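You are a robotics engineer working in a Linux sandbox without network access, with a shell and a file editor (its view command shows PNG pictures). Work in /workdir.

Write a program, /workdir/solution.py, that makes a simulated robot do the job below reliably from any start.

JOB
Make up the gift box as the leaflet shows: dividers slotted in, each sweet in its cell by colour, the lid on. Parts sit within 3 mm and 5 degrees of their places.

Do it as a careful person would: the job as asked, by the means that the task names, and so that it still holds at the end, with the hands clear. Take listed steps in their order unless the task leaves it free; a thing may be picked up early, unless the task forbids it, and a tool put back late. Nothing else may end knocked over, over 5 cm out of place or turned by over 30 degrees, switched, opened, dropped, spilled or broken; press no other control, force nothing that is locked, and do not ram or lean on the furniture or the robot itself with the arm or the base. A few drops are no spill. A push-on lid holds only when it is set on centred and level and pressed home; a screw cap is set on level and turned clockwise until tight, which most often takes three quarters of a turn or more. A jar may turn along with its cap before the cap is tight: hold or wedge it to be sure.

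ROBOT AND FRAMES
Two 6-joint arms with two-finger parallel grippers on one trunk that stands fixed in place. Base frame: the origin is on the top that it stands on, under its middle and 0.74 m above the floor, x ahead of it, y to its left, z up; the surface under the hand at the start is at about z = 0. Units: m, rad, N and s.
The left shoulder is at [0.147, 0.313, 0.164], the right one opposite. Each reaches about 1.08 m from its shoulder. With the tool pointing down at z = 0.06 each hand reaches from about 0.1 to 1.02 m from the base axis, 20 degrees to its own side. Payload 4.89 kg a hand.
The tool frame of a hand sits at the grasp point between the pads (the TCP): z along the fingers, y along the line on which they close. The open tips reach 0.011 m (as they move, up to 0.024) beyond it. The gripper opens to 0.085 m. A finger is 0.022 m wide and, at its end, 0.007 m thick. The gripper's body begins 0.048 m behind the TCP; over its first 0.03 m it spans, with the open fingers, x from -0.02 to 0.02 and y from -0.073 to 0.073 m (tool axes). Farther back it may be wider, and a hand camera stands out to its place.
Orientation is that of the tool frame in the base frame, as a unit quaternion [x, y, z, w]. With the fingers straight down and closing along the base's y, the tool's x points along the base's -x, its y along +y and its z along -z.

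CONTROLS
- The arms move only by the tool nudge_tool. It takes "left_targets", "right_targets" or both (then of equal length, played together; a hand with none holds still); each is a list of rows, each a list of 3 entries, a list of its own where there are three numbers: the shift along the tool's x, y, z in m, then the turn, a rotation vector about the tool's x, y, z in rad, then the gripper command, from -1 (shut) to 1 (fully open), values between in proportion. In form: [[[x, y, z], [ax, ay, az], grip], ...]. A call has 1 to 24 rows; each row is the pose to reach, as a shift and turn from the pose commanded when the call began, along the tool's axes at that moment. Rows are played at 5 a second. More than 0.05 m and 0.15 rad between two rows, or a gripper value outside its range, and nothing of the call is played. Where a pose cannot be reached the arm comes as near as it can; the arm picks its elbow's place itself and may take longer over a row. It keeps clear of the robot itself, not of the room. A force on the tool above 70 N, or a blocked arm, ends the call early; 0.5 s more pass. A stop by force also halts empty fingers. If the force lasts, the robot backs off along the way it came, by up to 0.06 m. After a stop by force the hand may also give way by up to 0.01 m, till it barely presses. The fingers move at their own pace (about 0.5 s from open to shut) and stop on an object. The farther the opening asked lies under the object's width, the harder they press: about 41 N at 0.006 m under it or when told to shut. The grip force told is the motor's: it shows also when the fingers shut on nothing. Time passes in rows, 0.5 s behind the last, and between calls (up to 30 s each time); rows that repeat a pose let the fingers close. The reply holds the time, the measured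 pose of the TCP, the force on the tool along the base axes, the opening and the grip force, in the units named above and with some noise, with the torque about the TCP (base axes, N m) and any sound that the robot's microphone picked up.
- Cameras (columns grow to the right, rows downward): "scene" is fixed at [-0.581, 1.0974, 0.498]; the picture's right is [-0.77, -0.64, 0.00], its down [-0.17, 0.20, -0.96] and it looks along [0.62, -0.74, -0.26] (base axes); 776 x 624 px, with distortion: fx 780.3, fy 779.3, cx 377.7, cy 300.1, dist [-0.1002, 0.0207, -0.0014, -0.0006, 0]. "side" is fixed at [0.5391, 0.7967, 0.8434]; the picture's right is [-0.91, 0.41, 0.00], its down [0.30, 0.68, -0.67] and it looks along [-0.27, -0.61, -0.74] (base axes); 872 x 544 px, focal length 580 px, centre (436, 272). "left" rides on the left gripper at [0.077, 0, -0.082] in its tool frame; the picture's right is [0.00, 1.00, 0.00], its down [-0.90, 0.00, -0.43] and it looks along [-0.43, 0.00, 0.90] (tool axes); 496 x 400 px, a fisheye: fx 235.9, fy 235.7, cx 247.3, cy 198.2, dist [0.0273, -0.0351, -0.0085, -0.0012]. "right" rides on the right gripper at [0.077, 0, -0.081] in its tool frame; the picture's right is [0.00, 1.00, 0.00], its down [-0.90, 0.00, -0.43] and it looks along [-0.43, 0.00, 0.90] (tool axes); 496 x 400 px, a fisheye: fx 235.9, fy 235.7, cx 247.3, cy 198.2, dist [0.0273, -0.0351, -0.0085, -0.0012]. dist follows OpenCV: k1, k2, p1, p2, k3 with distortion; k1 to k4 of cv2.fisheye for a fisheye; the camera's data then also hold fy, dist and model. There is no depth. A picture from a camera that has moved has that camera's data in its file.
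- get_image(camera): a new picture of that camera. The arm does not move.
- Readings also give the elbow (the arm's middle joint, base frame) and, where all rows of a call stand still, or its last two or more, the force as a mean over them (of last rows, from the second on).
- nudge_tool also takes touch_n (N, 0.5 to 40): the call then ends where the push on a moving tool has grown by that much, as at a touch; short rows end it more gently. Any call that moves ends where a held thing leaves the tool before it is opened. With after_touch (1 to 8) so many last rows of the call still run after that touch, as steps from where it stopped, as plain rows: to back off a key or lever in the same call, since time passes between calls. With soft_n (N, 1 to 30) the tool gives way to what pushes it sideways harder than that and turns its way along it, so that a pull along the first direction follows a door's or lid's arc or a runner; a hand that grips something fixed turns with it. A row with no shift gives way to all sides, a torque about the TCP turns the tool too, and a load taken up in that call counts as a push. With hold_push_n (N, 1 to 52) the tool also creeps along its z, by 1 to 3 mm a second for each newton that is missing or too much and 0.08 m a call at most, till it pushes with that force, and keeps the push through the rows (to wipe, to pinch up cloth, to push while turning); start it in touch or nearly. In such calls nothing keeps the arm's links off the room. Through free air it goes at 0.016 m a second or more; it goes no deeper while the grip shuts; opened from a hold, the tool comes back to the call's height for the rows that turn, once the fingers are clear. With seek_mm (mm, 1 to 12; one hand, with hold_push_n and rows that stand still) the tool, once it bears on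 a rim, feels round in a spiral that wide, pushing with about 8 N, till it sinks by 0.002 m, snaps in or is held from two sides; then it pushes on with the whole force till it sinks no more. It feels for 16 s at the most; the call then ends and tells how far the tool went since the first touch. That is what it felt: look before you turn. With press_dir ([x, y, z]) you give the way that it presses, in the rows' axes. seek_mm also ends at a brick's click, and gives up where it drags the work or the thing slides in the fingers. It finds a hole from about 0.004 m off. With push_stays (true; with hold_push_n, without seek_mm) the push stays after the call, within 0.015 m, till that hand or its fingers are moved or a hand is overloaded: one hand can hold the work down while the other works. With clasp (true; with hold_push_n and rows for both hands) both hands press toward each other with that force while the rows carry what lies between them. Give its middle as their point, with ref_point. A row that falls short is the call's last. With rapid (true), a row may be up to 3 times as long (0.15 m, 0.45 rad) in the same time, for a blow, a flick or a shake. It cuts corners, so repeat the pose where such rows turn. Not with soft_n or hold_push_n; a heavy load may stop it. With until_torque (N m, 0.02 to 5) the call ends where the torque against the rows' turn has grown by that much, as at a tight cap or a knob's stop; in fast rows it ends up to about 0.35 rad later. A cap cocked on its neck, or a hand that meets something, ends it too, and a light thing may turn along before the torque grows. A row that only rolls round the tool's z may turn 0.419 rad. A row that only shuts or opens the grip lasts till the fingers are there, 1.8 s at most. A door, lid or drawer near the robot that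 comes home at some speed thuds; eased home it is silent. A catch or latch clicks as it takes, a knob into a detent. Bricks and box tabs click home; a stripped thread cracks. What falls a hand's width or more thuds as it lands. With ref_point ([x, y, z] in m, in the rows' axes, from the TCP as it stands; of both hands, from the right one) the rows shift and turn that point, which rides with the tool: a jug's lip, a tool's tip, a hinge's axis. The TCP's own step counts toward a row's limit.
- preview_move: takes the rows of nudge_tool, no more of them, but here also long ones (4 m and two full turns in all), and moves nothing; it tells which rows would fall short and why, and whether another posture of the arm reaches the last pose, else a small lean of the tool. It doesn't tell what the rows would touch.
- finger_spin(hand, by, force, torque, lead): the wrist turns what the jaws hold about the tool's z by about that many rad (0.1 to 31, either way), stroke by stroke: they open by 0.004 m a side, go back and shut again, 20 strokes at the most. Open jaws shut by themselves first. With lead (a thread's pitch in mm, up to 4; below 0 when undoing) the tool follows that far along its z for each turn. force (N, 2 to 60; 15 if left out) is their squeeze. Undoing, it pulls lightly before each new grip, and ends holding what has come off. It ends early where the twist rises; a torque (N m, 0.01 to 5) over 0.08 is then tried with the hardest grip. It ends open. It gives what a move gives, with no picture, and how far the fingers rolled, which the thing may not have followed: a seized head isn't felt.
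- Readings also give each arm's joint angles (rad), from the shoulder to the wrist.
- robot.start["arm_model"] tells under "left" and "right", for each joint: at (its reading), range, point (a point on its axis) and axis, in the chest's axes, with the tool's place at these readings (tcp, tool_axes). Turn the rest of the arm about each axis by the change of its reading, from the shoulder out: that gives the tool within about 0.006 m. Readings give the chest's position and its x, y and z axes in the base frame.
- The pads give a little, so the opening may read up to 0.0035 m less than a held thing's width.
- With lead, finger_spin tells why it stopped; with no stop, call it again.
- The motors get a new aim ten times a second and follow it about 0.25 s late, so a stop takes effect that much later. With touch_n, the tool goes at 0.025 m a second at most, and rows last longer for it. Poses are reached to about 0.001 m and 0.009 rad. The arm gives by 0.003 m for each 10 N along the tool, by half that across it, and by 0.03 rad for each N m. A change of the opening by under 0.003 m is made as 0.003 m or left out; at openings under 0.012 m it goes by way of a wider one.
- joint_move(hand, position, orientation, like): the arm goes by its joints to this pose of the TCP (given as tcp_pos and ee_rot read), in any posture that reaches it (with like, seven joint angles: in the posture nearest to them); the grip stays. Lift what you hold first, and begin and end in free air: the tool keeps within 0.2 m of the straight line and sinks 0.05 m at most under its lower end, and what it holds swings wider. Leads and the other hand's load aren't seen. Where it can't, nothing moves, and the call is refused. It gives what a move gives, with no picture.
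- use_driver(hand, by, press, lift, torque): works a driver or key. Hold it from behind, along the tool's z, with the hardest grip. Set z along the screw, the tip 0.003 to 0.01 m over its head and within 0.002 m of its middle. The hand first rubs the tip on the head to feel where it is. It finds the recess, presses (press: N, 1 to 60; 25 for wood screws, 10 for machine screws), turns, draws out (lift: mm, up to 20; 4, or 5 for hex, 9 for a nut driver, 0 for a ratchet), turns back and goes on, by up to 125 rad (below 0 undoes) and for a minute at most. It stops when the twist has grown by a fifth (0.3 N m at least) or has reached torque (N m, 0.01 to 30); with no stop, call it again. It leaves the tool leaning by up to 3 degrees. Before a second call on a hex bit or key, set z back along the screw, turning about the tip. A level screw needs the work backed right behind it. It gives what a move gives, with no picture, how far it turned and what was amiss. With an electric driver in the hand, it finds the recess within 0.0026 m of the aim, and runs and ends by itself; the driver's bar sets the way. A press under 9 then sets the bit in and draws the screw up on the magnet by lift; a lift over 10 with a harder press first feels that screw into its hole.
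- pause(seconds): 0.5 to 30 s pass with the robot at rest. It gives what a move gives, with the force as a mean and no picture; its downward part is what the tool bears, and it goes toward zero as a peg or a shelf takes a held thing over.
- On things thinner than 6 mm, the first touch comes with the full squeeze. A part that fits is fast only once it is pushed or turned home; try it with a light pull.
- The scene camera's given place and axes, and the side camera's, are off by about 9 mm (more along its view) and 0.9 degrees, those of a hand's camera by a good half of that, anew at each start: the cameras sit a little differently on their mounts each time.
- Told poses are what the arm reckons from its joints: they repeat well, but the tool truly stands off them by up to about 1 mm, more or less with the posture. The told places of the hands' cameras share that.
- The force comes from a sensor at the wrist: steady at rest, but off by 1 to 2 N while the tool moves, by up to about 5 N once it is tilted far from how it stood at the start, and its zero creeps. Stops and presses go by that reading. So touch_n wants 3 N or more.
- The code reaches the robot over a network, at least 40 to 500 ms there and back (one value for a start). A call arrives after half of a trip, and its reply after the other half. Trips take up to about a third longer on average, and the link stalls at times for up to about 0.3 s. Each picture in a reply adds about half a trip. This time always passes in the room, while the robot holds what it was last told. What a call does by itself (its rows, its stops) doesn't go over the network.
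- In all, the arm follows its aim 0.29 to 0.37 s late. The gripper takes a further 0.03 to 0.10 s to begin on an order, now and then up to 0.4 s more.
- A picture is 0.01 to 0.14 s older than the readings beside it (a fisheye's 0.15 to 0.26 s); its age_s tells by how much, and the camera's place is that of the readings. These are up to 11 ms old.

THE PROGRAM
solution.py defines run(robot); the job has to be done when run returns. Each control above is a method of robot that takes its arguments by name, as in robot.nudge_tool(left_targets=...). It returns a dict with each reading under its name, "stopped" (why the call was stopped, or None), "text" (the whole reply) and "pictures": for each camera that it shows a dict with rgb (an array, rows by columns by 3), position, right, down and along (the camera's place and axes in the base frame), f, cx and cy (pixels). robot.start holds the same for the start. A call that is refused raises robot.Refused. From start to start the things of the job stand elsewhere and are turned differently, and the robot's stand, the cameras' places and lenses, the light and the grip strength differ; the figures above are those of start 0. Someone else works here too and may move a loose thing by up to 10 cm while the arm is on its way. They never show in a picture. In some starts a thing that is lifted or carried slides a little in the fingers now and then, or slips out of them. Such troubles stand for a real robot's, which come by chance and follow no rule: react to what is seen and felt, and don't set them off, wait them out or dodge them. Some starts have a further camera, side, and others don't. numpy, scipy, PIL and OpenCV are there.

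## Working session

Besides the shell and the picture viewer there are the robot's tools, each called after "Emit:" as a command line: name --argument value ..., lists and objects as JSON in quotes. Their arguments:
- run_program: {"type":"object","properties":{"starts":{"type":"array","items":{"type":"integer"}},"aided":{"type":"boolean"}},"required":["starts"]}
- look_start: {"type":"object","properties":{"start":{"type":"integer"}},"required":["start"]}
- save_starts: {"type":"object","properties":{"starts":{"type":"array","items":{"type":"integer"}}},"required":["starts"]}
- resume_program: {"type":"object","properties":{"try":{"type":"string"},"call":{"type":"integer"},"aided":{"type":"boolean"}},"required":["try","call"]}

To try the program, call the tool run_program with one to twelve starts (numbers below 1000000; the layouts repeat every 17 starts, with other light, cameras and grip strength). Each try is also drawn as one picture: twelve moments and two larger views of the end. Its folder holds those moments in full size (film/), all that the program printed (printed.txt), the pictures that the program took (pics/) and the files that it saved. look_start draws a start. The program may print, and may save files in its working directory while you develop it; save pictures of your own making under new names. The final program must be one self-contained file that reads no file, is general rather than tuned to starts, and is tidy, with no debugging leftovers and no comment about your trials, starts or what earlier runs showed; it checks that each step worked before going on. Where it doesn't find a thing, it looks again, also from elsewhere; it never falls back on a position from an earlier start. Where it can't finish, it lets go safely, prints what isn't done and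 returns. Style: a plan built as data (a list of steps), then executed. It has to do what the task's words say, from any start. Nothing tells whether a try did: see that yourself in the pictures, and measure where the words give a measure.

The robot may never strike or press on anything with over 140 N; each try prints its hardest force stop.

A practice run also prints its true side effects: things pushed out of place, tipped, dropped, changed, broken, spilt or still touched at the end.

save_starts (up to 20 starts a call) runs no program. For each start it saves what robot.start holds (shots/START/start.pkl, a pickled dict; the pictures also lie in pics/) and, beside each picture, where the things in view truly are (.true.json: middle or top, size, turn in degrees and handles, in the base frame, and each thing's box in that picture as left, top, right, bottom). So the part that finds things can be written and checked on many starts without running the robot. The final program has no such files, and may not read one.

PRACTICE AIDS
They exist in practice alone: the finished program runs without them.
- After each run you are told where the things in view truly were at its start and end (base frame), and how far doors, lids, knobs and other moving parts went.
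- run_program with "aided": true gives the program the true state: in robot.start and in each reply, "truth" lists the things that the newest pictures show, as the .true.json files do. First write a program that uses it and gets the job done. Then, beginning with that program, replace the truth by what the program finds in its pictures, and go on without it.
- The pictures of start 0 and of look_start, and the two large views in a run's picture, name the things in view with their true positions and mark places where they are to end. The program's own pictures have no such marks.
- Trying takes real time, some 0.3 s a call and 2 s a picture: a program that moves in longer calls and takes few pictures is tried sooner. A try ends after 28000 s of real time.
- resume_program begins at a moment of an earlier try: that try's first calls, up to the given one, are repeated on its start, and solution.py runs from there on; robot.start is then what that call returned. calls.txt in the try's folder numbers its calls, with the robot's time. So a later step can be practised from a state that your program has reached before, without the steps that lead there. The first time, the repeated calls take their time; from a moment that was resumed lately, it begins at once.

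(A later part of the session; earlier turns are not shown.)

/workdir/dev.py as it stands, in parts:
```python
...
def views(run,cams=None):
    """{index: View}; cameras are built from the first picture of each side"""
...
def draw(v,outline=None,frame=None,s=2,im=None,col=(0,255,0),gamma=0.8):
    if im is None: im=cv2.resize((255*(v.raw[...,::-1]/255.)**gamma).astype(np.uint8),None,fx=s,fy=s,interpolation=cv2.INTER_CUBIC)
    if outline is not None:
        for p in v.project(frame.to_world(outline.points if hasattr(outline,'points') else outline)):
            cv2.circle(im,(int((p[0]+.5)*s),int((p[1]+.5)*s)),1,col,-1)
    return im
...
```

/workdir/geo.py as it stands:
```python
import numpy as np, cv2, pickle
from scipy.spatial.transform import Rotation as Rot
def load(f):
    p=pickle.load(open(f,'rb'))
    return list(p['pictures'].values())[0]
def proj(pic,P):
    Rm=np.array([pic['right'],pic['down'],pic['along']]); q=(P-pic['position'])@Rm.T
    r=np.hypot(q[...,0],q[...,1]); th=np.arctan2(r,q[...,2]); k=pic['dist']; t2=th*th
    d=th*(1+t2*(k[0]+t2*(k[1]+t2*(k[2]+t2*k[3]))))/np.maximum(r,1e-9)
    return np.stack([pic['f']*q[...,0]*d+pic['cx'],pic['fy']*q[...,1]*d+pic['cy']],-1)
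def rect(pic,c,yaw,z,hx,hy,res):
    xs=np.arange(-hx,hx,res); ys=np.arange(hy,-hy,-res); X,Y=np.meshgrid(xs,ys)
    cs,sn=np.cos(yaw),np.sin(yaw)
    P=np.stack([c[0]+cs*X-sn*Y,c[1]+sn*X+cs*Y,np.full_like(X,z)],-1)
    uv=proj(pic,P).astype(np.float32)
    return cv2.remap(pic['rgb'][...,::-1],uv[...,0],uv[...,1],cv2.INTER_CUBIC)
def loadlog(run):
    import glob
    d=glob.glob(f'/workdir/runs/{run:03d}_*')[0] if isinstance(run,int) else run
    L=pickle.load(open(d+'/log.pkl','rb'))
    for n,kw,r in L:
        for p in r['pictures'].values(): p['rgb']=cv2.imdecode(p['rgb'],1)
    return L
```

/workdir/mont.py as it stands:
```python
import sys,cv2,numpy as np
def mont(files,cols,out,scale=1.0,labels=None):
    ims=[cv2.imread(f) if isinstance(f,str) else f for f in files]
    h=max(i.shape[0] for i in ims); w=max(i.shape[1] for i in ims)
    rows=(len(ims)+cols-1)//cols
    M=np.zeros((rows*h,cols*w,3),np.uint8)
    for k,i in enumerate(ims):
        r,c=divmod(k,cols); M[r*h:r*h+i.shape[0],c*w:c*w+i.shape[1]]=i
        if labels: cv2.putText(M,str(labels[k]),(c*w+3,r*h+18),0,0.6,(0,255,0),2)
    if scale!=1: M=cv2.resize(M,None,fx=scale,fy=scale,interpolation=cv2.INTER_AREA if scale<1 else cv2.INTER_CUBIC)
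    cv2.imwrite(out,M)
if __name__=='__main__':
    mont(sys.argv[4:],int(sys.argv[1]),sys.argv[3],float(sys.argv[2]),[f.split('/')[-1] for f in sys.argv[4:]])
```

Emit:
run_program --starts '[1,2,3,4,7,8,9,10,11,12,14,15]' --aided true

```text
start 1: the program ran to its end; ended at 72 s after 37 calls; force stops 0; side effects: none; picture: runs/012_start1/film.png
truly, at the start (base frame, m): wooden gift box middle [0.362, 0.014, 0.023], turned -4.0 degrees; long divider middle [0.156, -0.214, 0.02], turned -127.0 degrees; short divider middle [0.21, -0.254, 0.02], turned -127.0 degrees; long divider middle [0.183, -0.234, 0.02], turned -127.0 degrees; short divider middle [0.238, -0.275, 0.02], turned -127.0 degrees; pink mochi sweet middle [0.36, 0.325, 0.02], turned -89.0 degrees; green mochi sweet middle [0.285, 0.398, 0.02], turned -52.0 degrees; purple mochi sweet middle [0.212, 0.25, 0.02], turned -15.0 degrees; white mochi sweet middle [0.286, 0.324, 0.02], turned 22.0 degrees; yellow mochi sweet middle [0.211, 0.398, 0.02], turned 59.0 degrees; white mochi sweet middle [0.36, 0.251, 0.02], turned 96.0 degrees; purple mochi sweet middle [0.286, 0.25, 0.02], turned 133.0 degrees; green mochi sweet middle [0.212, 0.324, 0.02], turned 170.0 degrees; pink mochi sweet middle [0.359, 0.399, 0.02], turned -153.0 degrees; clear lid middle [0.462, -0.342, 0.016], turned 122.0 degrees; red tape gun middle [0.204, 0.904, 0.029], turned 10.0 degrees
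truly, at the end (base frame, m): wooden gift box middle [0.362, 0.014, 0.023], turned -4.0 degrees; long divider middle [0.156, -0.214, 0.02], turned -127.0 degrees; short divider middle [0.21, -0.254, 0.02], turned -127.0 degrees; long divider middle [0.183, -0.234, 0.02], turned -127.0 degrees; short divider middle [0.238, -0.275, 0.02], turned -127.0 degrees; pink mochi sweet middle [0.36, 0.325, 0.02], turned -89.0 degrees; green mochi sweet middle [0.285, 0.398, 0.02], turned -52.0 degrees; purple mochi sweet middle [0.212, 0.25, 0.02], turned -15.0 degrees; white mochi sweet middle [0.286, 0.324, 0.02], turned 22.0 degrees; yellow mochi sweet middle [0.211, 0.398, 0.02], turned 59.0 degrees; white mochi sweet middle [0.36, 0.251, 0.02], turned 96.0 degrees; purple mochi sweet middle [0.286, 0.25, 0.02], turned 133.0 degrees; green mochi sweet middle [0.212, 0.324, 0.02], turned 170.0 degrees; pink mochi sweet middle [0.359, 0.399, 0.02], turned -153.0 degrees; clear lid middle [0.462, -0.342, 0.016], turned 122.0 degrees; sweets tray middle [0.286, 0.324, 0.006], turned -89.0 degrees
1.0 342
right [0.3617 0.0143 0.    ] 3.0742260406849455 0.9357682619647355 [ 0.0712  0.0056 -0.0808]
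Pose(pos=array([ 0.2895, -0.2504,  0.2599]), yaw=np.float64(-0.00257640722899799), lean=np.float64(-0.3010489707549247)) None
(0.9712041884816754, 371)
left [0.3623 0.0136 0.    ] 3.0724241163167703 0.9609690444145357 [ 0.0827  0.0036 -0.0729]

start 2: the program ran to its end; ended at 70 s after 37 calls; force stops 0; side effects: none; picture: runs/012_start2/film.png
truly, at the start (base frame, m): wooden gift box middle [0.325, 0.047, 0.023], turned -84.0 degrees; long divider middle [0.062, -0.184, 0.02], turned -77.0 degrees; short divider middle [0.128, -0.169, 0.02], turned -77.0 degrees; long divider middle [0.095, -0.177, 0.02], turned -77.0 degrees; short divider middle [0.161, -0.162, 0.02], turned -77.0 degrees; pink mochi sweet middle [0.392, 0.344, 0.02], turned -90.0 degrees; green mochi sweet middle [0.319, 0.418, 0.02], turned -53.0 degrees; purple mochi sweet middle [0.244, 0.271, 0.02], turned -16.0 degrees; white mochi sweet middle [0.318, 0.344, 0.02], turned 21.0 degrees; yellow mochi sweet middle [0.245, 0.419, 0.02], turned 58.0 degrees; white mochi sweet middle [0.392, 0.27, 0.02], turned 95.0 degrees; purple mochi sweet middle [0.318, 0.27, 0.02], turned 132.0 degrees; green mochi sweet middle [0.244, 0.345, 0.02], turned 169.0 degrees; pink mochi sweet middle [0.393, 0.418, 0.02], turned -154.0 degrees; clear lid middle [0.429, -0.294, 0.016], turned 115.0 degrees; red tape gun middle [0.154, 0.954, 0.029], turned 10.0 degrees
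truly, at the end (base frame, m): wooden gift box middle [0.329, -0.05, 0.023], turned -83.0 degrees; long divider middle [0.062, -0.184, 0.02], turned -77.0 degrees; short divider middle [0.128, -0.169, 0.02], turned -77.0 degrees; long divider middle [0.095, -0.177, 0.02], turned -77.0 degrees; short divider middle [0.161, -0.162, 0.02], turned -77.0 degrees; pink mochi sweet middle [0.392, 0.344, 0.02], turned -90.0 degrees; green mochi sweet middle [0.319, 0.418, 0.02], turned -53.0 degrees; purple mochi sweet middle [0.244, 0.271, 0.02], turned -16.0 degrees; white mochi sweet middle [0.318, 0.344, 0.02], turned 21.0 degrees; yellow mochi sweet middle [0.245, 0.419, 0.02], turned 58.0 degrees; white mochi sweet middle [0.392, 0.27, 0.02], turned 95.0 degrees; purple mochi sweet middle [0.318, 0.27, 0.02], turned 132.0 degrees; green mochi sweet middle [0.244, 0.345, 0.02], turned 169.0 degrees; pink mochi sweet middle [0.393, 0.418, 0.02], turned -154.0 degrees; clear lid middle [0.429, -0.294, 0.016], turned 115.0 degrees; sweets tray middle [0.318, 0.344, 0.006], turned -90.0 degrees
1.0 358
right [0.3189 0.0461 0.    ] 1.638146290316899 0.31266490765171506 [ 0.0787 -0.0084 -0.0791]
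Pose(pos=array([ 0.2893, -0.25  ,  0.2601]), yaw=np.float64(0.001977362688607154), lean=np.float64(-0.2990650235930731)) None
(0.6701570680628273, 256)
left [0.3149 0.0646 0.    ] 1.7058714571640432 0.2578490313961256 [ 0.0767  0.003  -0.0851]

start 3: the program ran to its end; ended at 72 s after 38 calls; force stops 0; side effects: none; picture: runs/012_start3/film.png
truly, at the start (base frame, m): wooden gift box middle [0.332, -0.114, 0.023], turned -83.0 degrees; long divider middle [0.218, -0.401, 0.02], turned -94.0 degrees; short divider middle [0.286, -0.406, 0.02], turned -94.0 degrees; long divider middle [0.252, -0.403, 0.02], turned -94.0 degrees; short divider middle [0.32, -0.408, 0.02], turned -94.0 degrees; pink mochi sweet middle [0.325, 0.18, 0.02], turned -111.0 degrees; green mochi sweet middle [0.281, 0.276, 0.02], turned -74.0 degrees; purple mochi sweet middle [0.16, 0.163, 0.02], turned -37.0 degrees; white mochi sweet middle [0.255, 0.206, 0.02], turned 0.0 degrees; yellow mochi sweet middle [0.212, 0.302, 0.02], turned 37.0 degrees; white mochi sweet middle [0.299, 0.111, 0.02], turned 74.0 degrees; purple mochi sweet middle [0.229, 0.137, 0.02], turned 111.0 degrees; green mochi sweet middle [0.186, 0.233, 0.02], turned 148.0 degrees; pink mochi sweet middle [0.351, 0.25, 0.02], turned -175.0 degrees; clear lid middle [0.491, -0.45, 0.016], turned 89.0 degrees; gift box leaflet middle [0.592, -0.059, 0.133], turned -85.0 degrees
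truly, at the end (base frame, m): wooden gift box middle [0.332, -0.114, 0.023], turned -83.0 degrees; long divider middle [0.218, -0.401, 0.02], turned -94.0 degrees; short divider middle [0.286, -0.406, 0.02], turned -94.0 degrees; long divider middle [0.252, -0.403, 0.02], turned -94.0 degrees; short divider middle [0.32, -0.408, 0.02], turned -94.0 degrees; pink mochi sweet middle [0.325, 0.18, 0.02], turned -111.0 degrees; green mochi sweet middle [0.281, 0.276, 0.02], turned -74.0 degrees; purple mochi sweet middle [0.16, 0.163, 0.02], turned -37.0 degrees; white mochi sweet middle [0.255, 0.206, 0.02], turned 0.0 degrees; yellow mochi sweet middle [0.212, 0.302, 0.02], turned 37.0 degrees; white mochi sweet middle [0.299, 0.111, 0.02], turned 74.0 degrees; purple mochi sweet middle [0.229, 0.137, 0.02], turned 111.0 degrees; green mochi sweet middle [0.186, 0.233, 0.02], turned 148.0 degrees; pink mochi sweet middle [0.351, 0.25, 0.02], turned -175.0 degrees; clear lid middle [0.491, -0.45, 0.016], turned 89.0 degrees; sweets tray middle [0.255, 0.206, 0.006], turned -111.0 degrees
1.0 358
right [ 0.3324 -0.1139  0.    ] 1.6910036196636697 0.9314102564102564 [ 0.0784  0.0043 -0.0878]
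Pose(pos=array([ 0.2894, -0.2496,  0.2597]), yaw=np.float64(0.004251889338832457), lean=np.float64(-0.2970908637302251)) None
(0.9345549738219895, 357)
left [ 0.3318 -0.1142  0.    ] 1.6937533154265862 0.9645390070921985 [ 0.0756 -0.0009 -0.0779]

start 4: the program ran to its end; ended at 72 s after 37 calls; force stops 0; side effects: none; picture: runs/012_start4/film.png
truly, at the start (base frame, m): wooden gift box middle [0.327, -0.093, 0.023], turned -86.0 degrees; long divider middle [0.193, -0.391, 0.02], turned -105.0 degrees; short divider middle [0.259, -0.409, 0.02], turned -105.0 degrees; long divider middle [0.226, -0.4, 0.02], turned -105.0 degrees; short divider middle [0.292, -0.418, 0.02], turned -105.0 degrees; pink mochi sweet middle [0.364, 0.168, 0.02], turned -104.0 degrees; green mochi sweet middle [0.311, 0.258, 0.02], turned -67.0 degrees; purple mochi sweet middle [0.203, 0.133, 0.02], turned -30.0 degrees; white mochi sweet middle [0.293, 0.187, 0.02], turned 7.0 degrees; yellow mochi sweet middle [0.239, 0.277, 0.02], turned 44.0 degrees; white mochi sweet middle [0.346, 0.097, 0.02], turned 81.0 degrees; purple mochi sweet middle [0.274, 0.115, 0.02], turned 118.0 degrees; green mochi sweet middle [0.221, 0.205, 0.02], turned 155.0 degrees; pink mochi sweet middle [0.383, 0.24, 0.02], turned -168.0 degrees; clear lid middle [0.564, -0.355, 0.016], turned -173.0 degrees; gift box leaflet middle [0.589, 0.03, 0.133], turned -90.0 degrees
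truly, at the end (base frame, m): wooden gift box middle [0.258, -0.116, 0.023], turned -86.0 degrees; long divider middle [0.193, -0.391, 0.02], turned -105.0 degrees; short divider middle [0.259, -0.409, 0.02], turned -105.0 degrees; long divider middle [0.226, -0.4, 0.02], turned -105.0 degrees; short divider middle [0.292, -0.418, 0.02], turned -105.0 degrees; pink mochi sweet middle [0.364, 0.168, 0.02], turned -104.0 degrees; green mochi sweet middle [0.311, 0.258, 0.02], turned -67.0 degrees; purple mochi sweet middle [0.203, 0.133, 0.02], turned -30.0 degrees; white mochi sweet middle [0.293, 0.187, 0.02], turned 7.0 degrees; yellow mochi sweet middle [0.239, 0.277, 0.02], turned 44.0 degrees; white mochi sweet middle [0.346, 0.097, 0.02], turned 81.0 degrees; purple mochi sweet middle [0.274, 0.115, 0.02], turned 118.0 degrees; green mochi sweet middle [0.221, 0.205, 0.02], turned 155.0 degrees; pink mochi sweet middle [0.383, 0.24, 0.02], turned -168.0 degrees; clear lid middle [0.564, -0.355, 0.016], turned -173.0 degrees; sweets tray middle [0.293, 0.187, 0.006], turned -104.0 degrees
1.0 358
right [ 0.3262 -0.0805  0.    ] 1.679269136509287 0.32779255319148937 [ 0.0774  0.0062 -0.0742]
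Pose(pos=array([ 0.2897, -0.2507,  0.2597]), yaw=np.float64(-0.001679460992952131), lean=np.float64(-0.29906412378506186)) None
(0.9947643979057592, 380)
left [ 0.3266 -0.0851  0.    ] 1.716420213309089 0.09912926992632284 [ 0.0671 -0.0036 -0.076 ]

start 7: the program ran to its end; ended at 76 s after 38 calls; force stops 0; side effects: none; picture: runs/012_start7/film.png
truly, at the start (base frame, m): wooden gift box middle [0.294, 0.021, 0.023], turned 33.0 degrees; long divider middle [0.181, -0.329, 0.02], turned -61.0 degrees; short divider middle [0.241, -0.296, 0.02], turned -61.0 degrees; long divider middle [0.211, -0.312, 0.02], turned -61.0 degrees; short divider middle [0.27, -0.279, 0.02], turned -61.0 degrees; pink mochi sweet middle [0.371, 0.313, 0.02], turned -87.0 degrees; green mochi sweet middle [0.293, 0.384, 0.02], turned -50.0 degrees; purple mochi sweet middle [0.226, 0.233, 0.02], turned -13.0 degrees; white mochi sweet middle [0.297, 0.31, 0.02], turned 24.0 degrees; yellow mochi sweet middle [0.219, 0.38, 0.02], turned 61.0 degrees; white mochi sweet middle [0.374, 0.239, 0.02], turned 98.0 degrees; purple mochi sweet middle [0.3, 0.236, 0.02], turned 135.0 degrees; green mochi sweet middle [0.223, 0.307, 0.02], turned 172.0 degrees; pink mochi sweet middle [0.367, 0.387, 0.02], turned -151.0 degrees; clear lid middle [0.501, -0.306, 0.016], turned -96.0 degrees; gift box leaflet middle [0.595, 0.12, 0.133], turned -88.0 degrees
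truly, at the end (base frame, m): wooden gift box middle [0.294, 0.021, 0.023], turned 33.0 degrees; long divider middle [0.181, -0.329, 0.02], turned -61.0 degrees; short divider middle [0.241, -0.296, 0.02], turned -61.0 degrees; long divider middle [0.211, -0.312, 0.02], turned -61.0 degrees; short divider middle [0.27, -0.279, 0.02], turned -61.0 degrees; pink mochi sweet middle [0.371, 0.313, 0.02], turned -87.0 degrees; green mochi sweet middle [0.293, 0.384, 0.02], turned -50.0 degrees; purple mochi sweet middle [0.226, 0.233, 0.02], turned -13.0 degrees; white mochi sweet middle [0.297, 0.31, 0.02], turned 24.0 degrees; yellow mochi sweet middle [0.219, 0.38, 0.02], turned 61.0 degrees; white mochi sweet middle [0.374, 0.239, 0.02], turned 98.0 degrees; purple mochi sweet middle [0.3, 0.236, 0.02], turned 135.0 degrees; green mochi sweet middle [0.223, 0.307, 0.02], turned 172.0 degrees; pink mochi sweet middle [0.367, 0.387, 0.02], turned -151.0 degrees; clear lid middle [0.501, -0.306, 0.016], turned -96.0 degrees; sweets tray middle [0.297, 0.31, 0.006], turned -87.0 degrees
1.0 358
right [0.2941 0.0208 0.    ] 0.5797936583663599 0.9195693476884104 [ 0.0832  0.0042 -0.0873]
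Pose(pos=array([ 0.2901, -0.2493,  0.2601]), yaw=np.float64(0.0056319385312151304), lean=np.float64(-0.3033139316467119)) None
(0.9947643979057592, 380)
left [0.2939 0.0204 0.    ] 0.5800641525641941 0.9556681443951869 [ 0.0819 -0.0017 -0.0899]

start 8: the program ran to its end; ended at 70 s after 37 calls; force stops 0; side effects: none; picture: runs/012_start8/film.png
truly, at the start (base frame, m): wooden gift box middle [0.357, -0.065, 0.023], turned -88.0 degrees; long divider middle [0.268, -0.312, 0.02], turned -86.0 degrees; short divider middle [0.336, -0.308, 0.02], turned -86.0 degrees; long divider middle [0.302, -0.31, 0.02], turned -86.0 degrees; short divider middle [0.37, -0.305, 0.02], turned -86.0 degrees; pink mochi sweet middle [0.331, 0.215, 0.02], turned -89.0 degrees; green mochi sweet middle [0.256, 0.287, 0.02], turned -52.0 degrees; purple mochi sweet middle [0.185, 0.138, 0.02], turned -15.0 degrees; white mochi sweet middle [0.257, 0.213, 0.02], turned 22.0 degrees; yellow mochi sweet middle [0.182, 0.286, 0.02], turned 59.0 degrees; white mochi sweet middle [0.333, 0.141, 0.02], turned 96.0 degrees; purple mochi sweet middle [0.259, 0.139, 0.02], turned 133.0 degrees; green mochi sweet middle [0.183, 0.212, 0.02], turned 170.0 degrees; pink mochi sweet middle [0.33, 0.289, 0.02], turned -153.0 degrees; clear lid middle [0.598, -0.417, 0.016], turned 0.0 degrees; gift box leaflet middle [0.622, -0.069, 0.133], turned -88.0 degrees
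truly, at the end (base frame, m): wooden gift box middle [0.277, -0.076, 0.023], turned -88.0 degrees; long divider middle [0.268, -0.312, 0.02], turned -86.0 degrees; short divider middle [0.336, -0.308, 0.02], turned -86.0 degrees; long divider middle [0.302, -0.31, 0.02], turned -86.0 degrees; short divider middle [0.37, -0.305, 0.02], turned -86.0 degrees; pink mochi sweet middle [0.331, 0.215, 0.02], turned -89.0 degrees; green mochi sweet middle [0.256, 0.287, 0.02], turned -52.0 degrees; purple mochi sweet middle [0.185, 0.138, 0.02], turned -15.0 degrees; white mochi sweet middle [0.257, 0.213, 0.02], turned 22.0 degrees; yellow mochi sweet middle [0.182, 0.286, 0.02], turned 59.0 degrees; white mochi sweet middle [0.333, 0.141, 0.02], turned 96.0 degrees; purple mochi sweet middle [0.259, 0.139, 0.02], turned 133.0 degrees; green mochi sweet middle [0.183, 0.212, 0.02], turned 170.0 degrees; pink mochi sweet middle [0.33, 0.289, 0.02], turned -153.0 degrees; clear lid middle [0.598, -0.417, 0.016], turned 0.0 degrees; sweets tray middle [0.257, 0.213, 0.006], turned -89.0 degrees
1.0 342
right [ 0.3573 -0.0737  0.    ] 1.477016891856733 0.47392438070404175 [ 0.0753  0.0091 -0.0795]
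Pose(pos=array([ 0.2901, -0.25  ,  0.2602]), yaw=np.float64(-0.0019779499497000197), lean=np.float64(-0.2970873679438842)) None
(0.8952879581151832, 342)
left [ 0.3564 -0.0732  0.    ] 1.6066892745167831 0.33879781420765026 [ 0.0747 -0.0028 -0.0655]

start 9: the program ran to its end; ended at 78 s after 38 calls; force stops 0; side effects: none; picture: runs/012_start9/film.png
truly, at the start (base frame, m): wooden gift box middle [0.352, -0.095, 0.023], turned 91.0 degrees; long divider middle [0.211, -0.371, 0.02], turned -57.0 degrees; short divider middle [0.268, -0.334, 0.02], turned -57.0 degrees; long divider middle [0.239, -0.353, 0.02], turned -57.0 degrees; short divider middle [0.297, -0.316, 0.02], turned -57.0 degrees; pink mochi sweet middle [0.331, 0.216, 0.02], turned -90.0 degrees; green mochi sweet middle [0.257, 0.291, 0.02], turned -53.0 degrees; purple mochi sweet middle [0.182, 0.143, 0.02], turned -16.0 degrees; white mochi sweet middle [0.257, 0.217, 0.02], turned 21.0 degrees; yellow mochi sweet middle [0.183, 0.291, 0.02], turned 58.0 degrees; white mochi sweet middle [0.33, 0.142, 0.02], turned 95.0 degrees; purple mochi sweet middle [0.256, 0.143, 0.02], turned 132.0 degrees; green mochi sweet middle [0.183, 0.217, 0.02], turned 169.0 degrees; pink mochi sweet middle [0.331, 0.29, 0.02], turned -154.0 degrees; clear lid middle [0.52, -0.396, 0.016], turned -43.0 degrees; gift box leaflet middle [0.611, -0.011, 0.133], turned -89.0 degrees
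truly, at the end (base frame, m): wooden gift box middle [0.405, -0.109, 0.023], turned 92.0 degrees; long divider middle [0.211, -0.371, 0.02], turned -57.0 degrees; short divider middle [0.268, -0.334, 0.02], turned -57.0 degrees; long divider middle [0.239, -0.353, 0.02], turned -57.0 degrees; short divider middle [0.297, -0.316, 0.02], turned -57.0 degrees; pink mochi sweet middle [0.331, 0.216, 0.02], turned -90.0 degrees; green mochi sweet middle [0.257, 0.291, 0.02], turned -53.0 degrees; purple mochi sweet middle [0.182, 0.143, 0.02], turned -16.0 degrees; white mochi sweet middle [0.257, 0.217, 0.02], turned 21.0 degrees; yellow mochi sweet middle [0.183, 0.291, 0.02], turned 58.0 degrees; white mochi sweet middle [0.33, 0.142, 0.02], turned 95.0 degrees; purple mochi sweet middle [0.256, 0.143, 0.02], turned 132.0 degrees; green mochi sweet middle [0.183, 0.217, 0.02], turned 169.0 degrees; pink mochi sweet middle [0.331, 0.29, 0.02], turned -154.0 degrees; clear lid middle [0.52, -0.396, 0.016], turned -43.0 degrees; sweets tray middle [0.257, 0.217, 0.006], turned -90.0 degrees
1.0 332
right [ 0.3582 -0.1044  0.    ] 1.6104335167280763 0.38486209108402825 [ 0.0779 -0.0043 -0.0869]
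Pose(pos=array([ 0.2891, -0.2501,  0.2613]), yaw=np.float64(-0.00030422907511462594), lean=np.float64(-0.30529951811761086)) None
(0.9397905759162304, 359)
left [ 0.357  -0.1113  0.    ] 1.5971032659270659 0.3961290322580645 [ 0.0769  0.0019 -0.0836]

start 10: the program ran to its end; ended at 87 s after 37 calls; force stops 0; side effects: none; picture: runs/012_start10/film.png
truly, at the start (base frame, m): wooden gift box middle [0.288, 0.025, 0.023], turned -173.0 degrees; long divider middle [0.184, -0.215, 0.02], turned -108.0 degrees; short divider middle [0.249, -0.236, 0.02], turned -108.0 degrees; long divider middle [0.217, -0.226, 0.02], turned -108.0 degrees; short divider middle [0.281, -0.246, 0.02], turned -108.0 degrees; pink mochi sweet middle [0.356, 0.334, 0.02], turned -74.0 degrees; green mochi sweet middle [0.265, 0.385, 0.02], turned -37.0 degrees; purple mochi sweet middle [0.234, 0.222, 0.02], turned 0.0 degrees; white mochi sweet middle [0.285, 0.314, 0.02], turned 37.0 degrees; yellow mochi sweet middle [0.194, 0.365, 0.02], turned 74.0 degrees; white mochi sweet middle [0.376, 0.262, 0.02], turned 111.0 degrees; purple mochi sweet middle [0.305, 0.242, 0.02], turned 148.0 degrees; green mochi sweet middle [0.214, 0.293, 0.02], turned -175.0 degrees; pink mochi sweet middle [0.336, 0.405, 0.02], turned -138.0 degrees; clear lid middle [0.478, -0.356, 0.016], turned 61.0 degrees; gift box leaflet middle [0.573, 0.111, 0.133], turned -88.0 degrees
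truly, at the end (base frame, m): wooden gift box middle [0.288, 0.025, 0.023], turned -173.0 degrees; long divider middle [0.184, -0.215, 0.02], turned -108.0 degrees; short divider middle [0.249, -0.236, 0.02], turned -108.0 degrees; long divider middle [0.217, -0.226, 0.02], turned -108.0 degrees; short divider middle [0.281, -0.246, 0.02], turned -108.0 degrees; pink mochi sweet middle [0.356, 0.334, 0.02], turned -74.0 degrees; green mochi sweet middle [0.265, 0.385, 0.02], turned -37.0 degrees; purple mochi sweet middle [0.234, 0.222, 0.02], turned 0.0 degrees; white mochi sweet middle [0.285, 0.314, 0.02], turned 37.0 degrees; yellow mochi sweet middle [0.194, 0.365, 0.02], turned 74.0 degrees; white mochi sweet middle [0.347, 0.271, 0.02], turned 112.0 degrees; purple mochi sweet middle [0.305, 0.242, 0.02], turned 148.0 degrees; green mochi sweet middle [0.214, 0.293, 0.02], turned -175.0 degrees; pink mochi sweet middle [0.336, 0.405, 0.02], turned -138.0 degrees; clear lid middle [0.478, -0.356, 0.016], turned 61.0 degrees; sweets tray middle [0.285, 0.314, 0.006], turned -74.0 degrees
1.0 358
right [0.2886 0.0258 0.    ] 0.12155682694404424 0.9421593830334191 [ 0.0741  0.0005 -0.0778]
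Pose(pos=array([ 0.2893, -0.25  ,  0.2602]), yaw=np.float64(0.00029981410626532534), lean=np.float64(-0.3010432234044716)) None
(0.887434554973822, 339)
left [0.2877 0.0254 0.    ] 0.1152976662643414 0.9390006489292667 [ 0.0704 -0.0006 -0.075 ]

start 11: the program ran to its end; ended at 70 s after 38 calls; force stops 0; side effects: none; picture: runs/012_start11/film.png
truly, at the start (base frame, m): wooden gift box middle [0.276, -0.052, 0.023], turned -167.0 degrees; long divider middle [0.243, -0.316, 0.02], turned -76.0 degrees; short divider middle [0.309, -0.3, 0.02], turned -76.0 degrees; long divider middle [0.276, -0.308, 0.02], turned -76.0 degrees; short divider middle [0.342, -0.292, 0.02], turned -76.0 degrees; pink mochi sweet middle [0.352, 0.248, 0.02], turned -78.0 degrees; green mochi sweet middle [0.264, 0.304, 0.02], turned -41.0 degrees; purple mochi sweet middle [0.223, 0.144, 0.02], turned -4.0 degrees; white mochi sweet middle [0.279, 0.232, 0.02], turned 33.0 degrees; yellow mochi sweet middle [0.191, 0.289, 0.02], turned 70.0 degrees; white mochi sweet middle [0.368, 0.175, 0.02], turned 107.0 degrees; purple mochi sweet middle [0.295, 0.16, 0.02], turned 144.0 degrees; green mochi sweet middle [0.207, 0.216, 0.02], turned -179.0 degrees; pink mochi sweet middle [0.336, 0.32, 0.02], turned -142.0 degrees; clear lid middle [0.569, -0.293, 0.016], turned 9.0 degrees; gift box leaflet middle [0.584, 0.081, 0.133], turned -85.0 degrees
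truly, at the end (base frame, m): wooden gift box middle [0.276, -0.052, 0.023], turned -167.0 degrees; long divider middle [0.243, -0.316, 0.02], turned -76.0 degrees; short divider middle [0.309, -0.3, 0.02], turned -76.0 degrees; long divider middle [0.276, -0.308, 0.02], turned -76.0 degrees; short divider middle [0.342, -0.292, 0.02], turned -76.0 degrees; pink mochi sweet middle [0.352, 0.248, 0.02], turned -78.0 degrees; green mochi sweet middle [0.264, 0.304, 0.02], turned -41.0 degrees; purple mochi sweet middle [0.223, 0.144, 0.02], turned -4.0 degrees; white mochi sweet middle [0.279, 0.232, 0.02], turned 33.0 degrees; yellow mochi sweet middle [0.191, 0.289, 0.02], turned 70.0 degrees; white mochi sweet middle [0.368, 0.175, 0.02], turned 107.0 degrees; purple mochi sweet middle [0.295, 0.16, 0.02], turned 144.0 degrees; green mochi sweet middle [0.207, 0.216, 0.02], turned -179.0 degrees; pink mochi sweet middle [0.336, 0.32, 0.02], turned -142.0 degrees; clear lid middle [0.569, -0.293, 0.016], turned 9.0 degrees; sweets tray middle [0.279, 0.232, 0.006], turned -78.0 degrees
1.0 358
right [ 0.2764 -0.0517  0.    ] 0.24222281498942397 0.9492260061919504 [ 0.0761 -0.0021 -0.0879]
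Pose(pos=array([ 0.2897, -0.2494,  0.2597]), yaw=np.float64(-0.0006046402404090712), lean=np.float64(-0.30332429630889324)) None
(1.0, 374)
left [ 0.2761 -0.0524  0.    ] 0.23852162527408385 0.9400269541778976 [ 0.0762  0.0034 -0.0768]

start 12: the program ran to its end; ended at 71 s after 38 calls; force stops 0; side effects: none; picture: runs/012_start12/film.png
truly, at the start (base frame, m): wooden gift box middle [0.345, -0.125, 0.023], turned 175.0 degrees; long divider middle [0.215, -0.398, 0.02], turned -96.0 degrees; short divider middle [0.283, -0.406, 0.02], turned -96.0 degrees; long divider middle [0.249, -0.402, 0.02], turned -96.0 degrees; short divider middle [0.316, -0.409, 0.02], turned -96.0 degrees; pink mochi sweet middle [0.396, 0.228, 0.02], turned -80.0 degrees; green mochi sweet middle [0.31, 0.287, 0.02], turned -43.0 degrees; purple mochi sweet middle [0.264, 0.128, 0.02], turned -6.0 degrees; white mochi sweet middle [0.323, 0.214, 0.02], turned 31.0 degrees; yellow mochi sweet middle [0.237, 0.274, 0.02], turned 68.0 degrees; white mochi sweet middle [0.41, 0.155, 0.02], turned 105.0 degrees; purple mochi sweet middle [0.337, 0.142, 0.02], turned 142.0 degrees; green mochi sweet middle [0.251, 0.201, 0.02], turned 179.0 degrees; pink mochi sweet middle [0.383, 0.301, 0.02], turned -144.0 degrees; clear lid middle [0.512, -0.418, 0.016], turned -61.0 degrees; gift box leaflet middle [0.594, -0.005, 0.133], turned -94.0 degrees
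truly, at the end (base frame, m): wooden gift box middle [0.345, -0.125, 0.023], turned 175.0 degrees; long divider middle [0.215, -0.398, 0.02], turned -96.0 degrees; short divider middle [0.283, -0.406, 0.02], turned -96.0 degrees; long divider middle [0.249, -0.402, 0.02], turned -96.0 degrees; short divider middle [0.316, -0.409, 0.02], turned -96.0 degrees; pink mochi sweet middle [0.396, 0.228, 0.02], turned -80.0 degrees; green mochi sweet middle [0.31, 0.287, 0.02], turned -43.0 degrees; purple mochi sweet middle [0.264, 0.128, 0.02], turned -6.0 degrees; white mochi sweet middle [0.323, 0.214, 0.02], turned 31.0 degrees; yellow mochi sweet middle [0.237, 0.274, 0.02], turned 68.0 degrees; white mochi sweet middle [0.41, 0.155, 0.02], turned 105.0 degrees; purple mochi sweet middle [0.337, 0.142, 0.02], turned 142.0 degrees; green mochi sweet middle [0.251, 0.201, 0.02], turned 179.0 degrees; pink mochi sweet middle [0.383, 0.301, 0.02], turned -144.0 degrees; clear lid middle [0.512, -0.418, 0.016], turned -61.0 degrees; sweets tray middle [0.323, 0.214, 0.006], turned -80.0 degrees
1.0 285
right [ 0.3445 -0.1251  0.    ] 3.0699863929397067 0.9446192573945877 [ 0.0809  0.0008 -0.0872]
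Pose(pos=array([ 0.2894, -0.25  ,  0.2586]), yaw=np.float64(-0.005165507026135274), lean=np.float64(-0.30334735520358336)) None
(0.9921465968586387, 379)
left [ 0.3446 -0.1254  0.    ] 3.0652859071198186 0.9481434058898848 [ 0.0701 -0.0041 -0.078 ]

start 14: the program ran to its end; ended at 70 s after 39 calls; force stops 0; side effects: none; picture: runs/012_start14/film.png
truly, at the start (base frame, m): wooden gift box middle [0.318, -0.104, 0.023], turned -67.0 degrees; long divider middle [0.243, -0.397, 0.02], turned -68.0 degrees; short divider middle [0.306, -0.372, 0.02], turned -68.0 degrees; long divider middle [0.274, -0.384, 0.02], turned -68.0 degrees; short divider middle [0.338, -0.359, 0.02], turned -68.0 degrees; pink mochi sweet middle [0.361, 0.238, 0.02], turned -72.0 degrees; green mochi sweet middle [0.268, 0.286, 0.02], turned -35.0 degrees; purple mochi sweet middle [0.243, 0.122, 0.02], turned 2.0 degrees; white mochi sweet middle [0.291, 0.215, 0.02], turned 39.0 degrees; yellow mochi sweet middle [0.198, 0.263, 0.02], turned 76.0 degrees; white mochi sweet middle [0.384, 0.167, 0.02], turned 113.0 degrees; purple mochi sweet middle [0.313, 0.145, 0.02], turned 150.0 degrees; green mochi sweet middle [0.22, 0.193, 0.02], turned -173.0 degrees; pink mochi sweet middle [0.339, 0.308, 0.02], turned -136.0 degrees; clear lid middle [0.55, -0.432, 0.016], turned -135.0 degrees; gift box leaflet middle [0.607, -0.02, 0.133], turned -88.0 degrees
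truly, at the end (base frame, m): wooden gift box middle [0.241, -0.115, 0.023], turned -66.0 degrees; long divider middle [0.243, -0.397, 0.02], turned -68.0 degrees; short divider middle [0.306, -0.372, 0.02], turned -68.0 degrees; long divider middle [0.274, -0.384, 0.02], turned -68.0 degrees; short divider middle [0.338, -0.359, 0.02], turned -68.0 degrees; pink mochi sweet middle [0.361, 0.238, 0.02], turned -72.0 degrees; green mochi sweet middle [0.268, 0.286, 0.02], turned -35.0 degrees; purple mochi sweet middle [0.243, 0.122, 0.02], turned 2.0 degrees; white mochi sweet middle [0.291, 0.215, 0.02], turned 39.0 degrees; yellow mochi sweet middle [0.198, 0.263, 0.02], turned 76.0 degrees; white mochi sweet middle [0.384, 0.167, 0.02], turned 113.0 degrees; purple mochi sweet middle [0.313, 0.145, 0.02], turned 150.0 degrees; green mochi sweet middle [0.22, 0.193, 0.02], turned -173.0 degrees; pink mochi sweet middle [0.339, 0.308, 0.02], turned -136.0 degrees; clear lid middle [0.55, -0.432, 0.016], turned -135.0 degrees; sweets tray middle [0.291, 0.215, 0.006], turned -72.0 degrees
1.0 358
right [ 0.3109 -0.1047  0.    ] 1.907027949007532 0.20877565463552725 [ 0.0967  0.0026 -0.0718]
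Pose(pos=array([ 0.2901, -0.2502,  0.2603]), yaw=np.float64(1.1102230246251565e-16), lean=np.float64(-0.2970876484111955)) None
(0.5261780104712042, 201)
left [ 0.3112 -0.1053  0.    ] 1.9368077173675635 0.10551075268817205 [ 0.0855 -0.0051 -0.0656]

start 15: the program ran to its end; ended at 76 s after 38 calls; force stops 0; side effects: none; picture: runs/012_start15/film.png
truly, at the start (base frame, m): wooden gift box middle [0.33, 0.005, 0.023], turned -98.0 degrees; long divider middle [0.197, -0.277, 0.02], turned -113.0 degrees; short divider middle [0.259, -0.304, 0.02], turned -113.0 degrees; long divider middle [0.228, -0.291, 0.02], turned -113.0 degrees; short divider middle [0.29, -0.318, 0.02], turned -113.0 degrees; pink mochi sweet middle [0.363, 0.329, 0.02], turned -88.0 degrees; green mochi sweet middle [0.286, 0.399, 0.02], turned -51.0 degrees; purple mochi sweet middle [0.218, 0.248, 0.02], turned -14.0 degrees; white mochi sweet middle [0.289, 0.325, 0.02], turned 23.0 degrees; yellow mochi sweet middle [0.212, 0.396, 0.02], turned 60.0 degrees; white mochi sweet middle [0.366, 0.255, 0.02], turned 97.0 degrees; purple mochi sweet middle [0.292, 0.252, 0.02], turned 134.0 degrees; green mochi sweet middle [0.215, 0.322, 0.02], turned 171.0 degrees; pink mochi sweet middle [0.36, 0.403, 0.02], turned -152.0 degrees; clear lid middle [0.471, -0.295, 0.016], turned -81.0 degrees; gift box leaflet middle [0.582, 0.084, 0.133], turned -92.0 degrees
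truly, at the end (base frame, m): wooden gift box middle [0.33, 0.005, 0.023], turned -98.0 degrees; long divider middle [0.197, -0.277, 0.02], turned -113.0 degrees; short divider middle [0.259, -0.304, 0.02], turned -113.0 degrees; long divider middle [0.228, -0.291, 0.02], turned -113.0 degrees; short divider middle [0.29, -0.318, 0.02], turned -113.0 degrees; pink mochi sweet middle [0.363, 0.329, 0.02], turned -88.0 degrees; green mochi sweet middle [0.286, 0.399, 0.02], turned -51.0 degrees; purple mochi sweet middle [0.218, 0.248, 0.02], turned -14.0 degrees; white mochi sweet middle [0.289, 0.325, 0.02], turned 23.0 degrees; yellow mochi sweet middle [0.212, 0.396, 0.02], turned 60.0 degrees; white mochi sweet middle [0.366, 0.255, 0.02], turned 97.0 degrees; purple mochi sweet middle [0.292, 0.252, 0.02], turned 134.0 degrees; green mochi sweet middle [0.215, 0.322, 0.02], turned 171.0 degrees; pink mochi sweet middle [0.36, 0.403, 0.02], turned -152.0 degrees; clear lid middle [0.471, -0.295, 0.016], turned -81.0 degrees; sweets tray middle [0.289, 0.325, 0.006], turned -88.0 degrees
1.0 357
right [0.331 0.005 0.   ] 1.4289375576194612 0.9325 [ 0.0724 -0.0012 -0.0816]
Pose(pos=array([ 0.2892, -0.2503,  0.2591]), yaw=np.float64(1.1102230246251565e-16), lean=np.float64(-0.2970876484111955)) None
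(0.9633507853403142, 368)
left [0.3304 0.005  0.    ] 1.42708839906883 0.9549314173742652 [ 0.076   0.0047 -0.0788]
```

```bash
cd /workdir && cat > t.py <<'E'
from dev import *
for s in (2,4,8,9,14,10):
    L=loadlog(f'runs/012_start{s}'); last=None; out=[]
    for i,(n,kw,r) in enumerate(L):
        if 'left_tcp_pos' in r: last=r
        if n=='get_image':
            for t in r['truth']:
                if s!=10 and 'wooden' in t['name']: out.append((i,last['time_s'],t['centre'][:2]))
                if s==10 and 'white' in t['name'] and t['centre'][1]<0.3: out.append((i,last['time_s'],t['centre'][:2],last['left_tcp_pos']))
    print(s,out[:5] if s!=10 else out[-4:])
ims=[]
for s in (2,3,9,11):
    V,_,_=views(f'runs/012_start{s}'); k=sorted(V)
    ims+=[draw(V[k[j]],s=1,gamma=1) for j in (5,6,-4,-1)]
mont(ims,4,'v/a.png')
E
python3 t.py
```

```text
2 [(4, 7.0, [0.325, 0.047]), (6, 9.5, [0.325, 0.047]), (8, 14.3, [0.329, -0.05]), (10, 18.4, [0.329, -0.05]), (12, 23.0, [0.329, -0.05])]
4 [(4, 8.0, [0.327, -0.093]), (6, 10.2, [0.327, -0.093]), (8, 15.0, [0.258, -0.116]), (10, 19.1, [0.258, -0.116]), (12, 23.8, [0.258, -0.116])]
8 [(4, 6.8, [0.357, -0.065]), (6, 9.0, [0.357, -0.065]), (8, 13.8, [0.277, -0.076]), (10, 17.9, [0.277, -0.076]), (12, 22.6, [0.277, -0.076])]
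9 [(4, 7.6, [0.352, -0.095]), (6, 10.1, [0.352, -0.095]), (8, 15.2, [0.405, -0.109]), (10, 19.6, [0.405, -0.109]), (12, 24.7, [0.405, -0.109])]
14 [(4, 7.9, [0.318, -0.104]), (6, 10.4, [0.318, -0.104]), (8, 14.9, [0.241, -0.115]), (10, 18.8, [0.241, -0.115]), (12, 23.4, [0.241, -0.115])]
10 [(32, 79.6, [0.376, 0.262], [0.3603, 0.3, 0.2213]), (33, 79.6, [0.376, 0.262], [0.3603, 0.3, 0.2213]), (35, 83.1, [0.376, 0.262], [0.3347, 0.3135, 0.1498]), (37, 86.1, [0.347, 0.271], [0.3765, 0.2624, 0.0854])]
```

View /workdir/v/a.png

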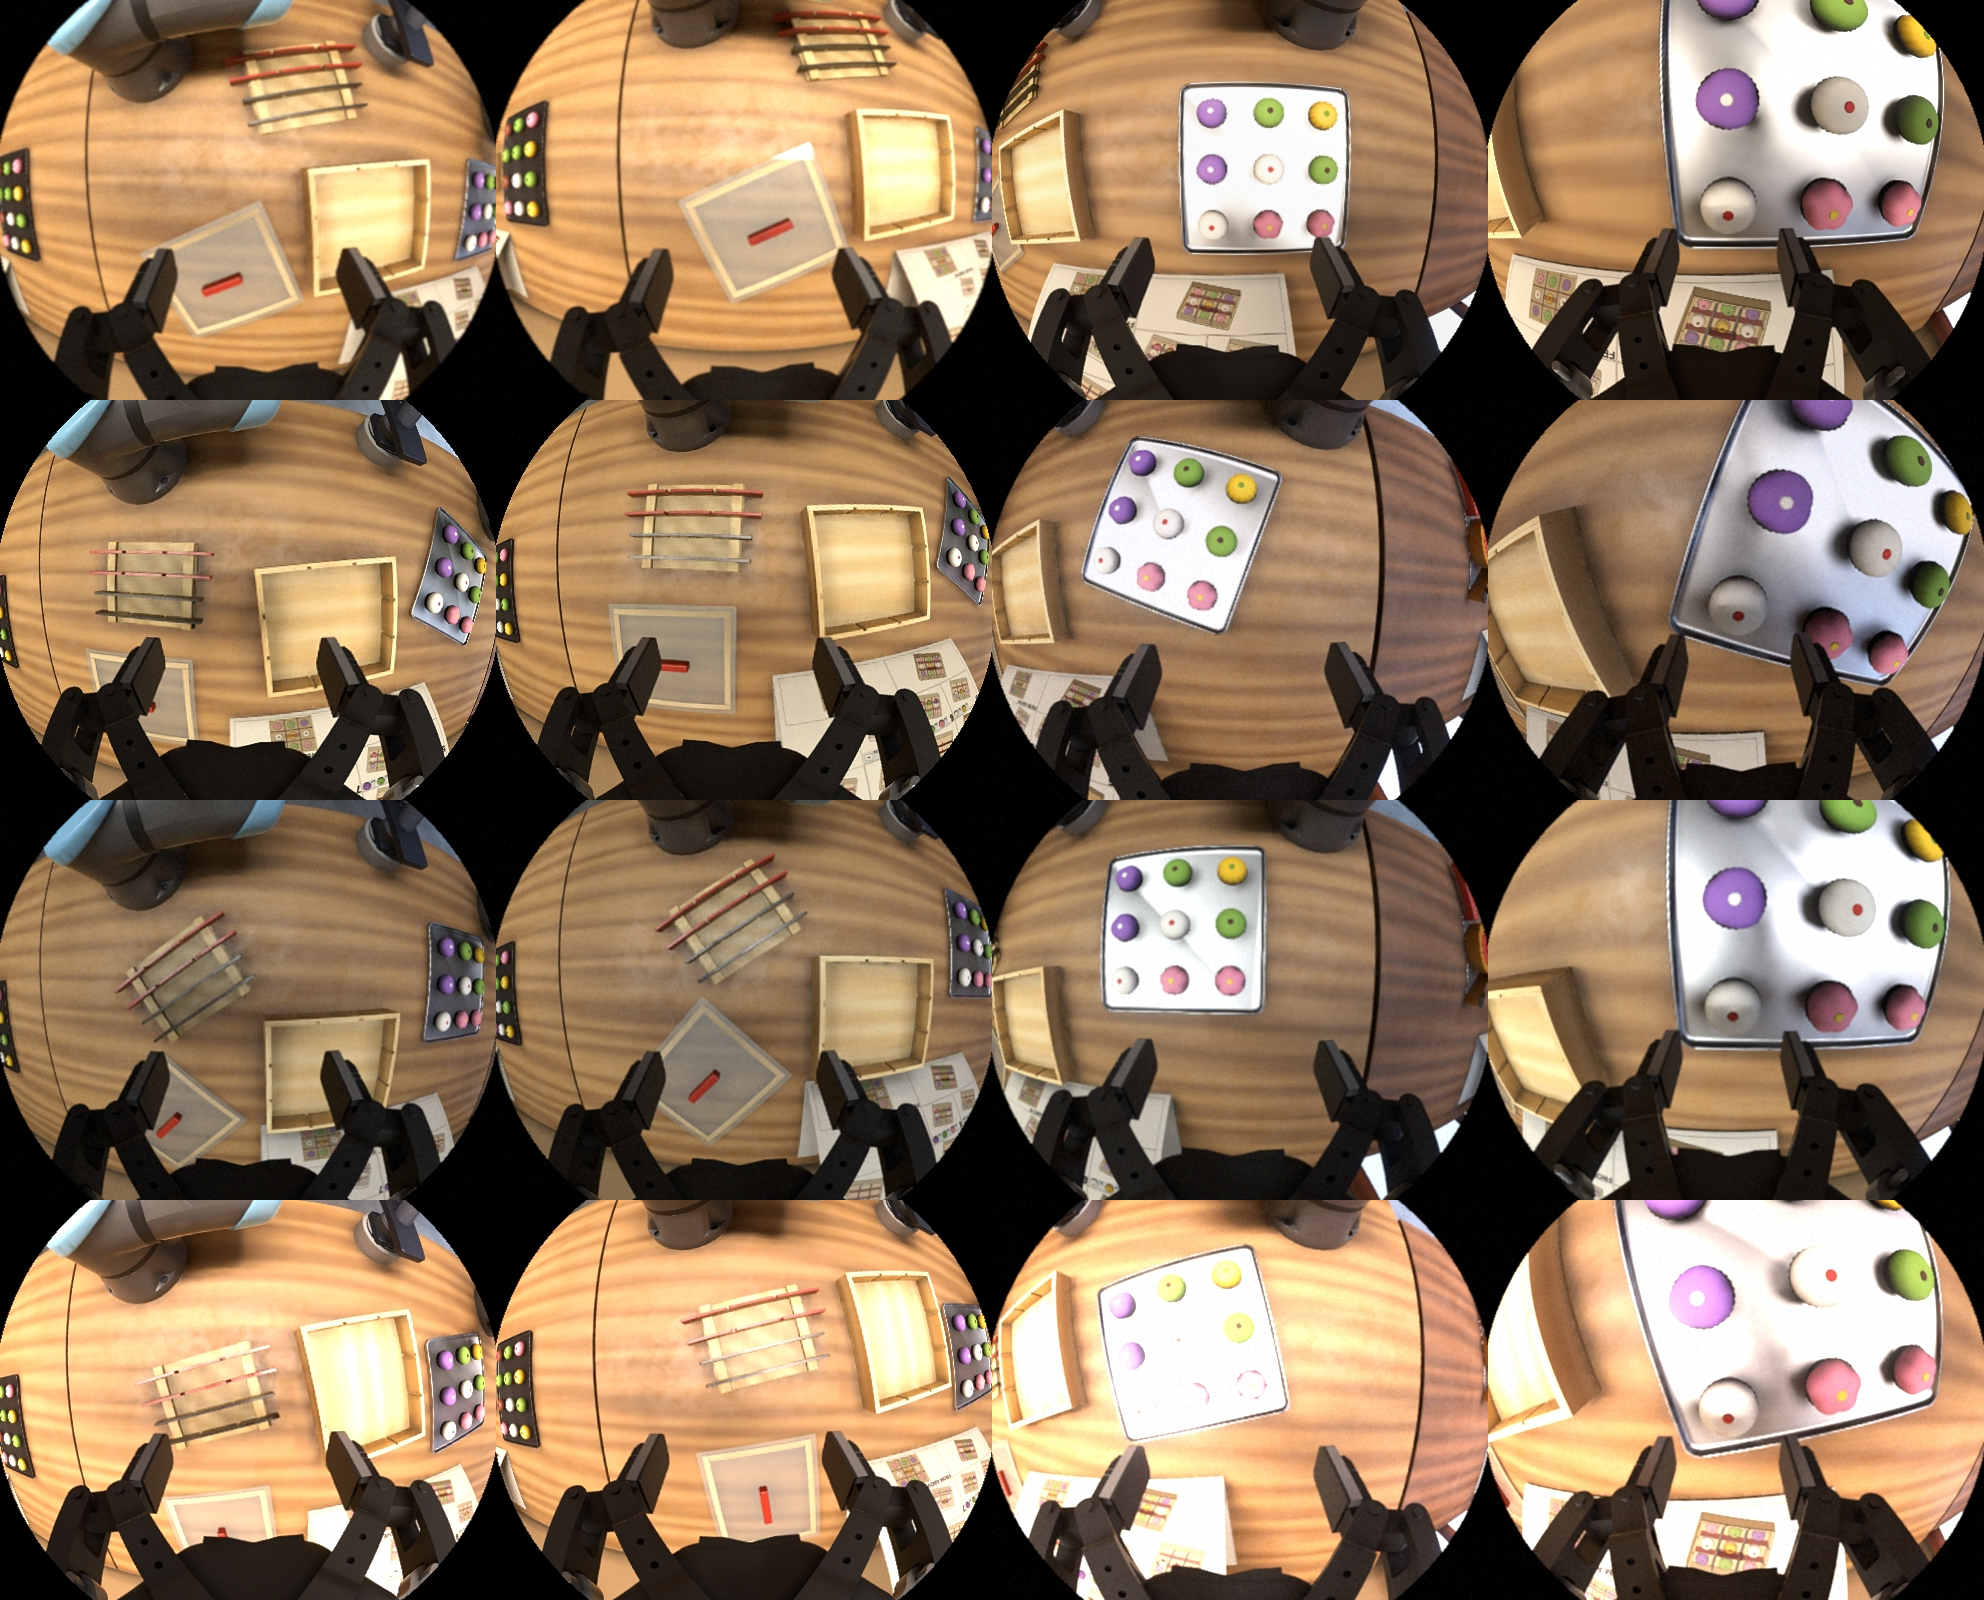

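```bash
cd /workdir && cat > t.py <<'E'
from dev import *
ims=[];im2=[]
for s in (1,3,7,9,11,12,14,15):
    V,_,_=views(f'runs/012_start{s}'); k=sorted(V)
    v=V[k[5]]; a=draw(v,s=1,gamma=1)[30:280,50:380]
    f=v.rgb@np.float32([0,1,-0.8]); b=cv2.cvtColor(np.clip(f*2+20,0,255).astype(np.uint8),cv2.COLOR_GRAY2BGR)[30:280,50:380]
    ims+=[a,b]
    im2+=[draw(V[k[-2]],s=1,gamma=1)[:300]]
mont(ims,6,'v/a.png'); mont(im2,4,'v/b.png')
E
python3 t.py
```

```text
(no output)
```

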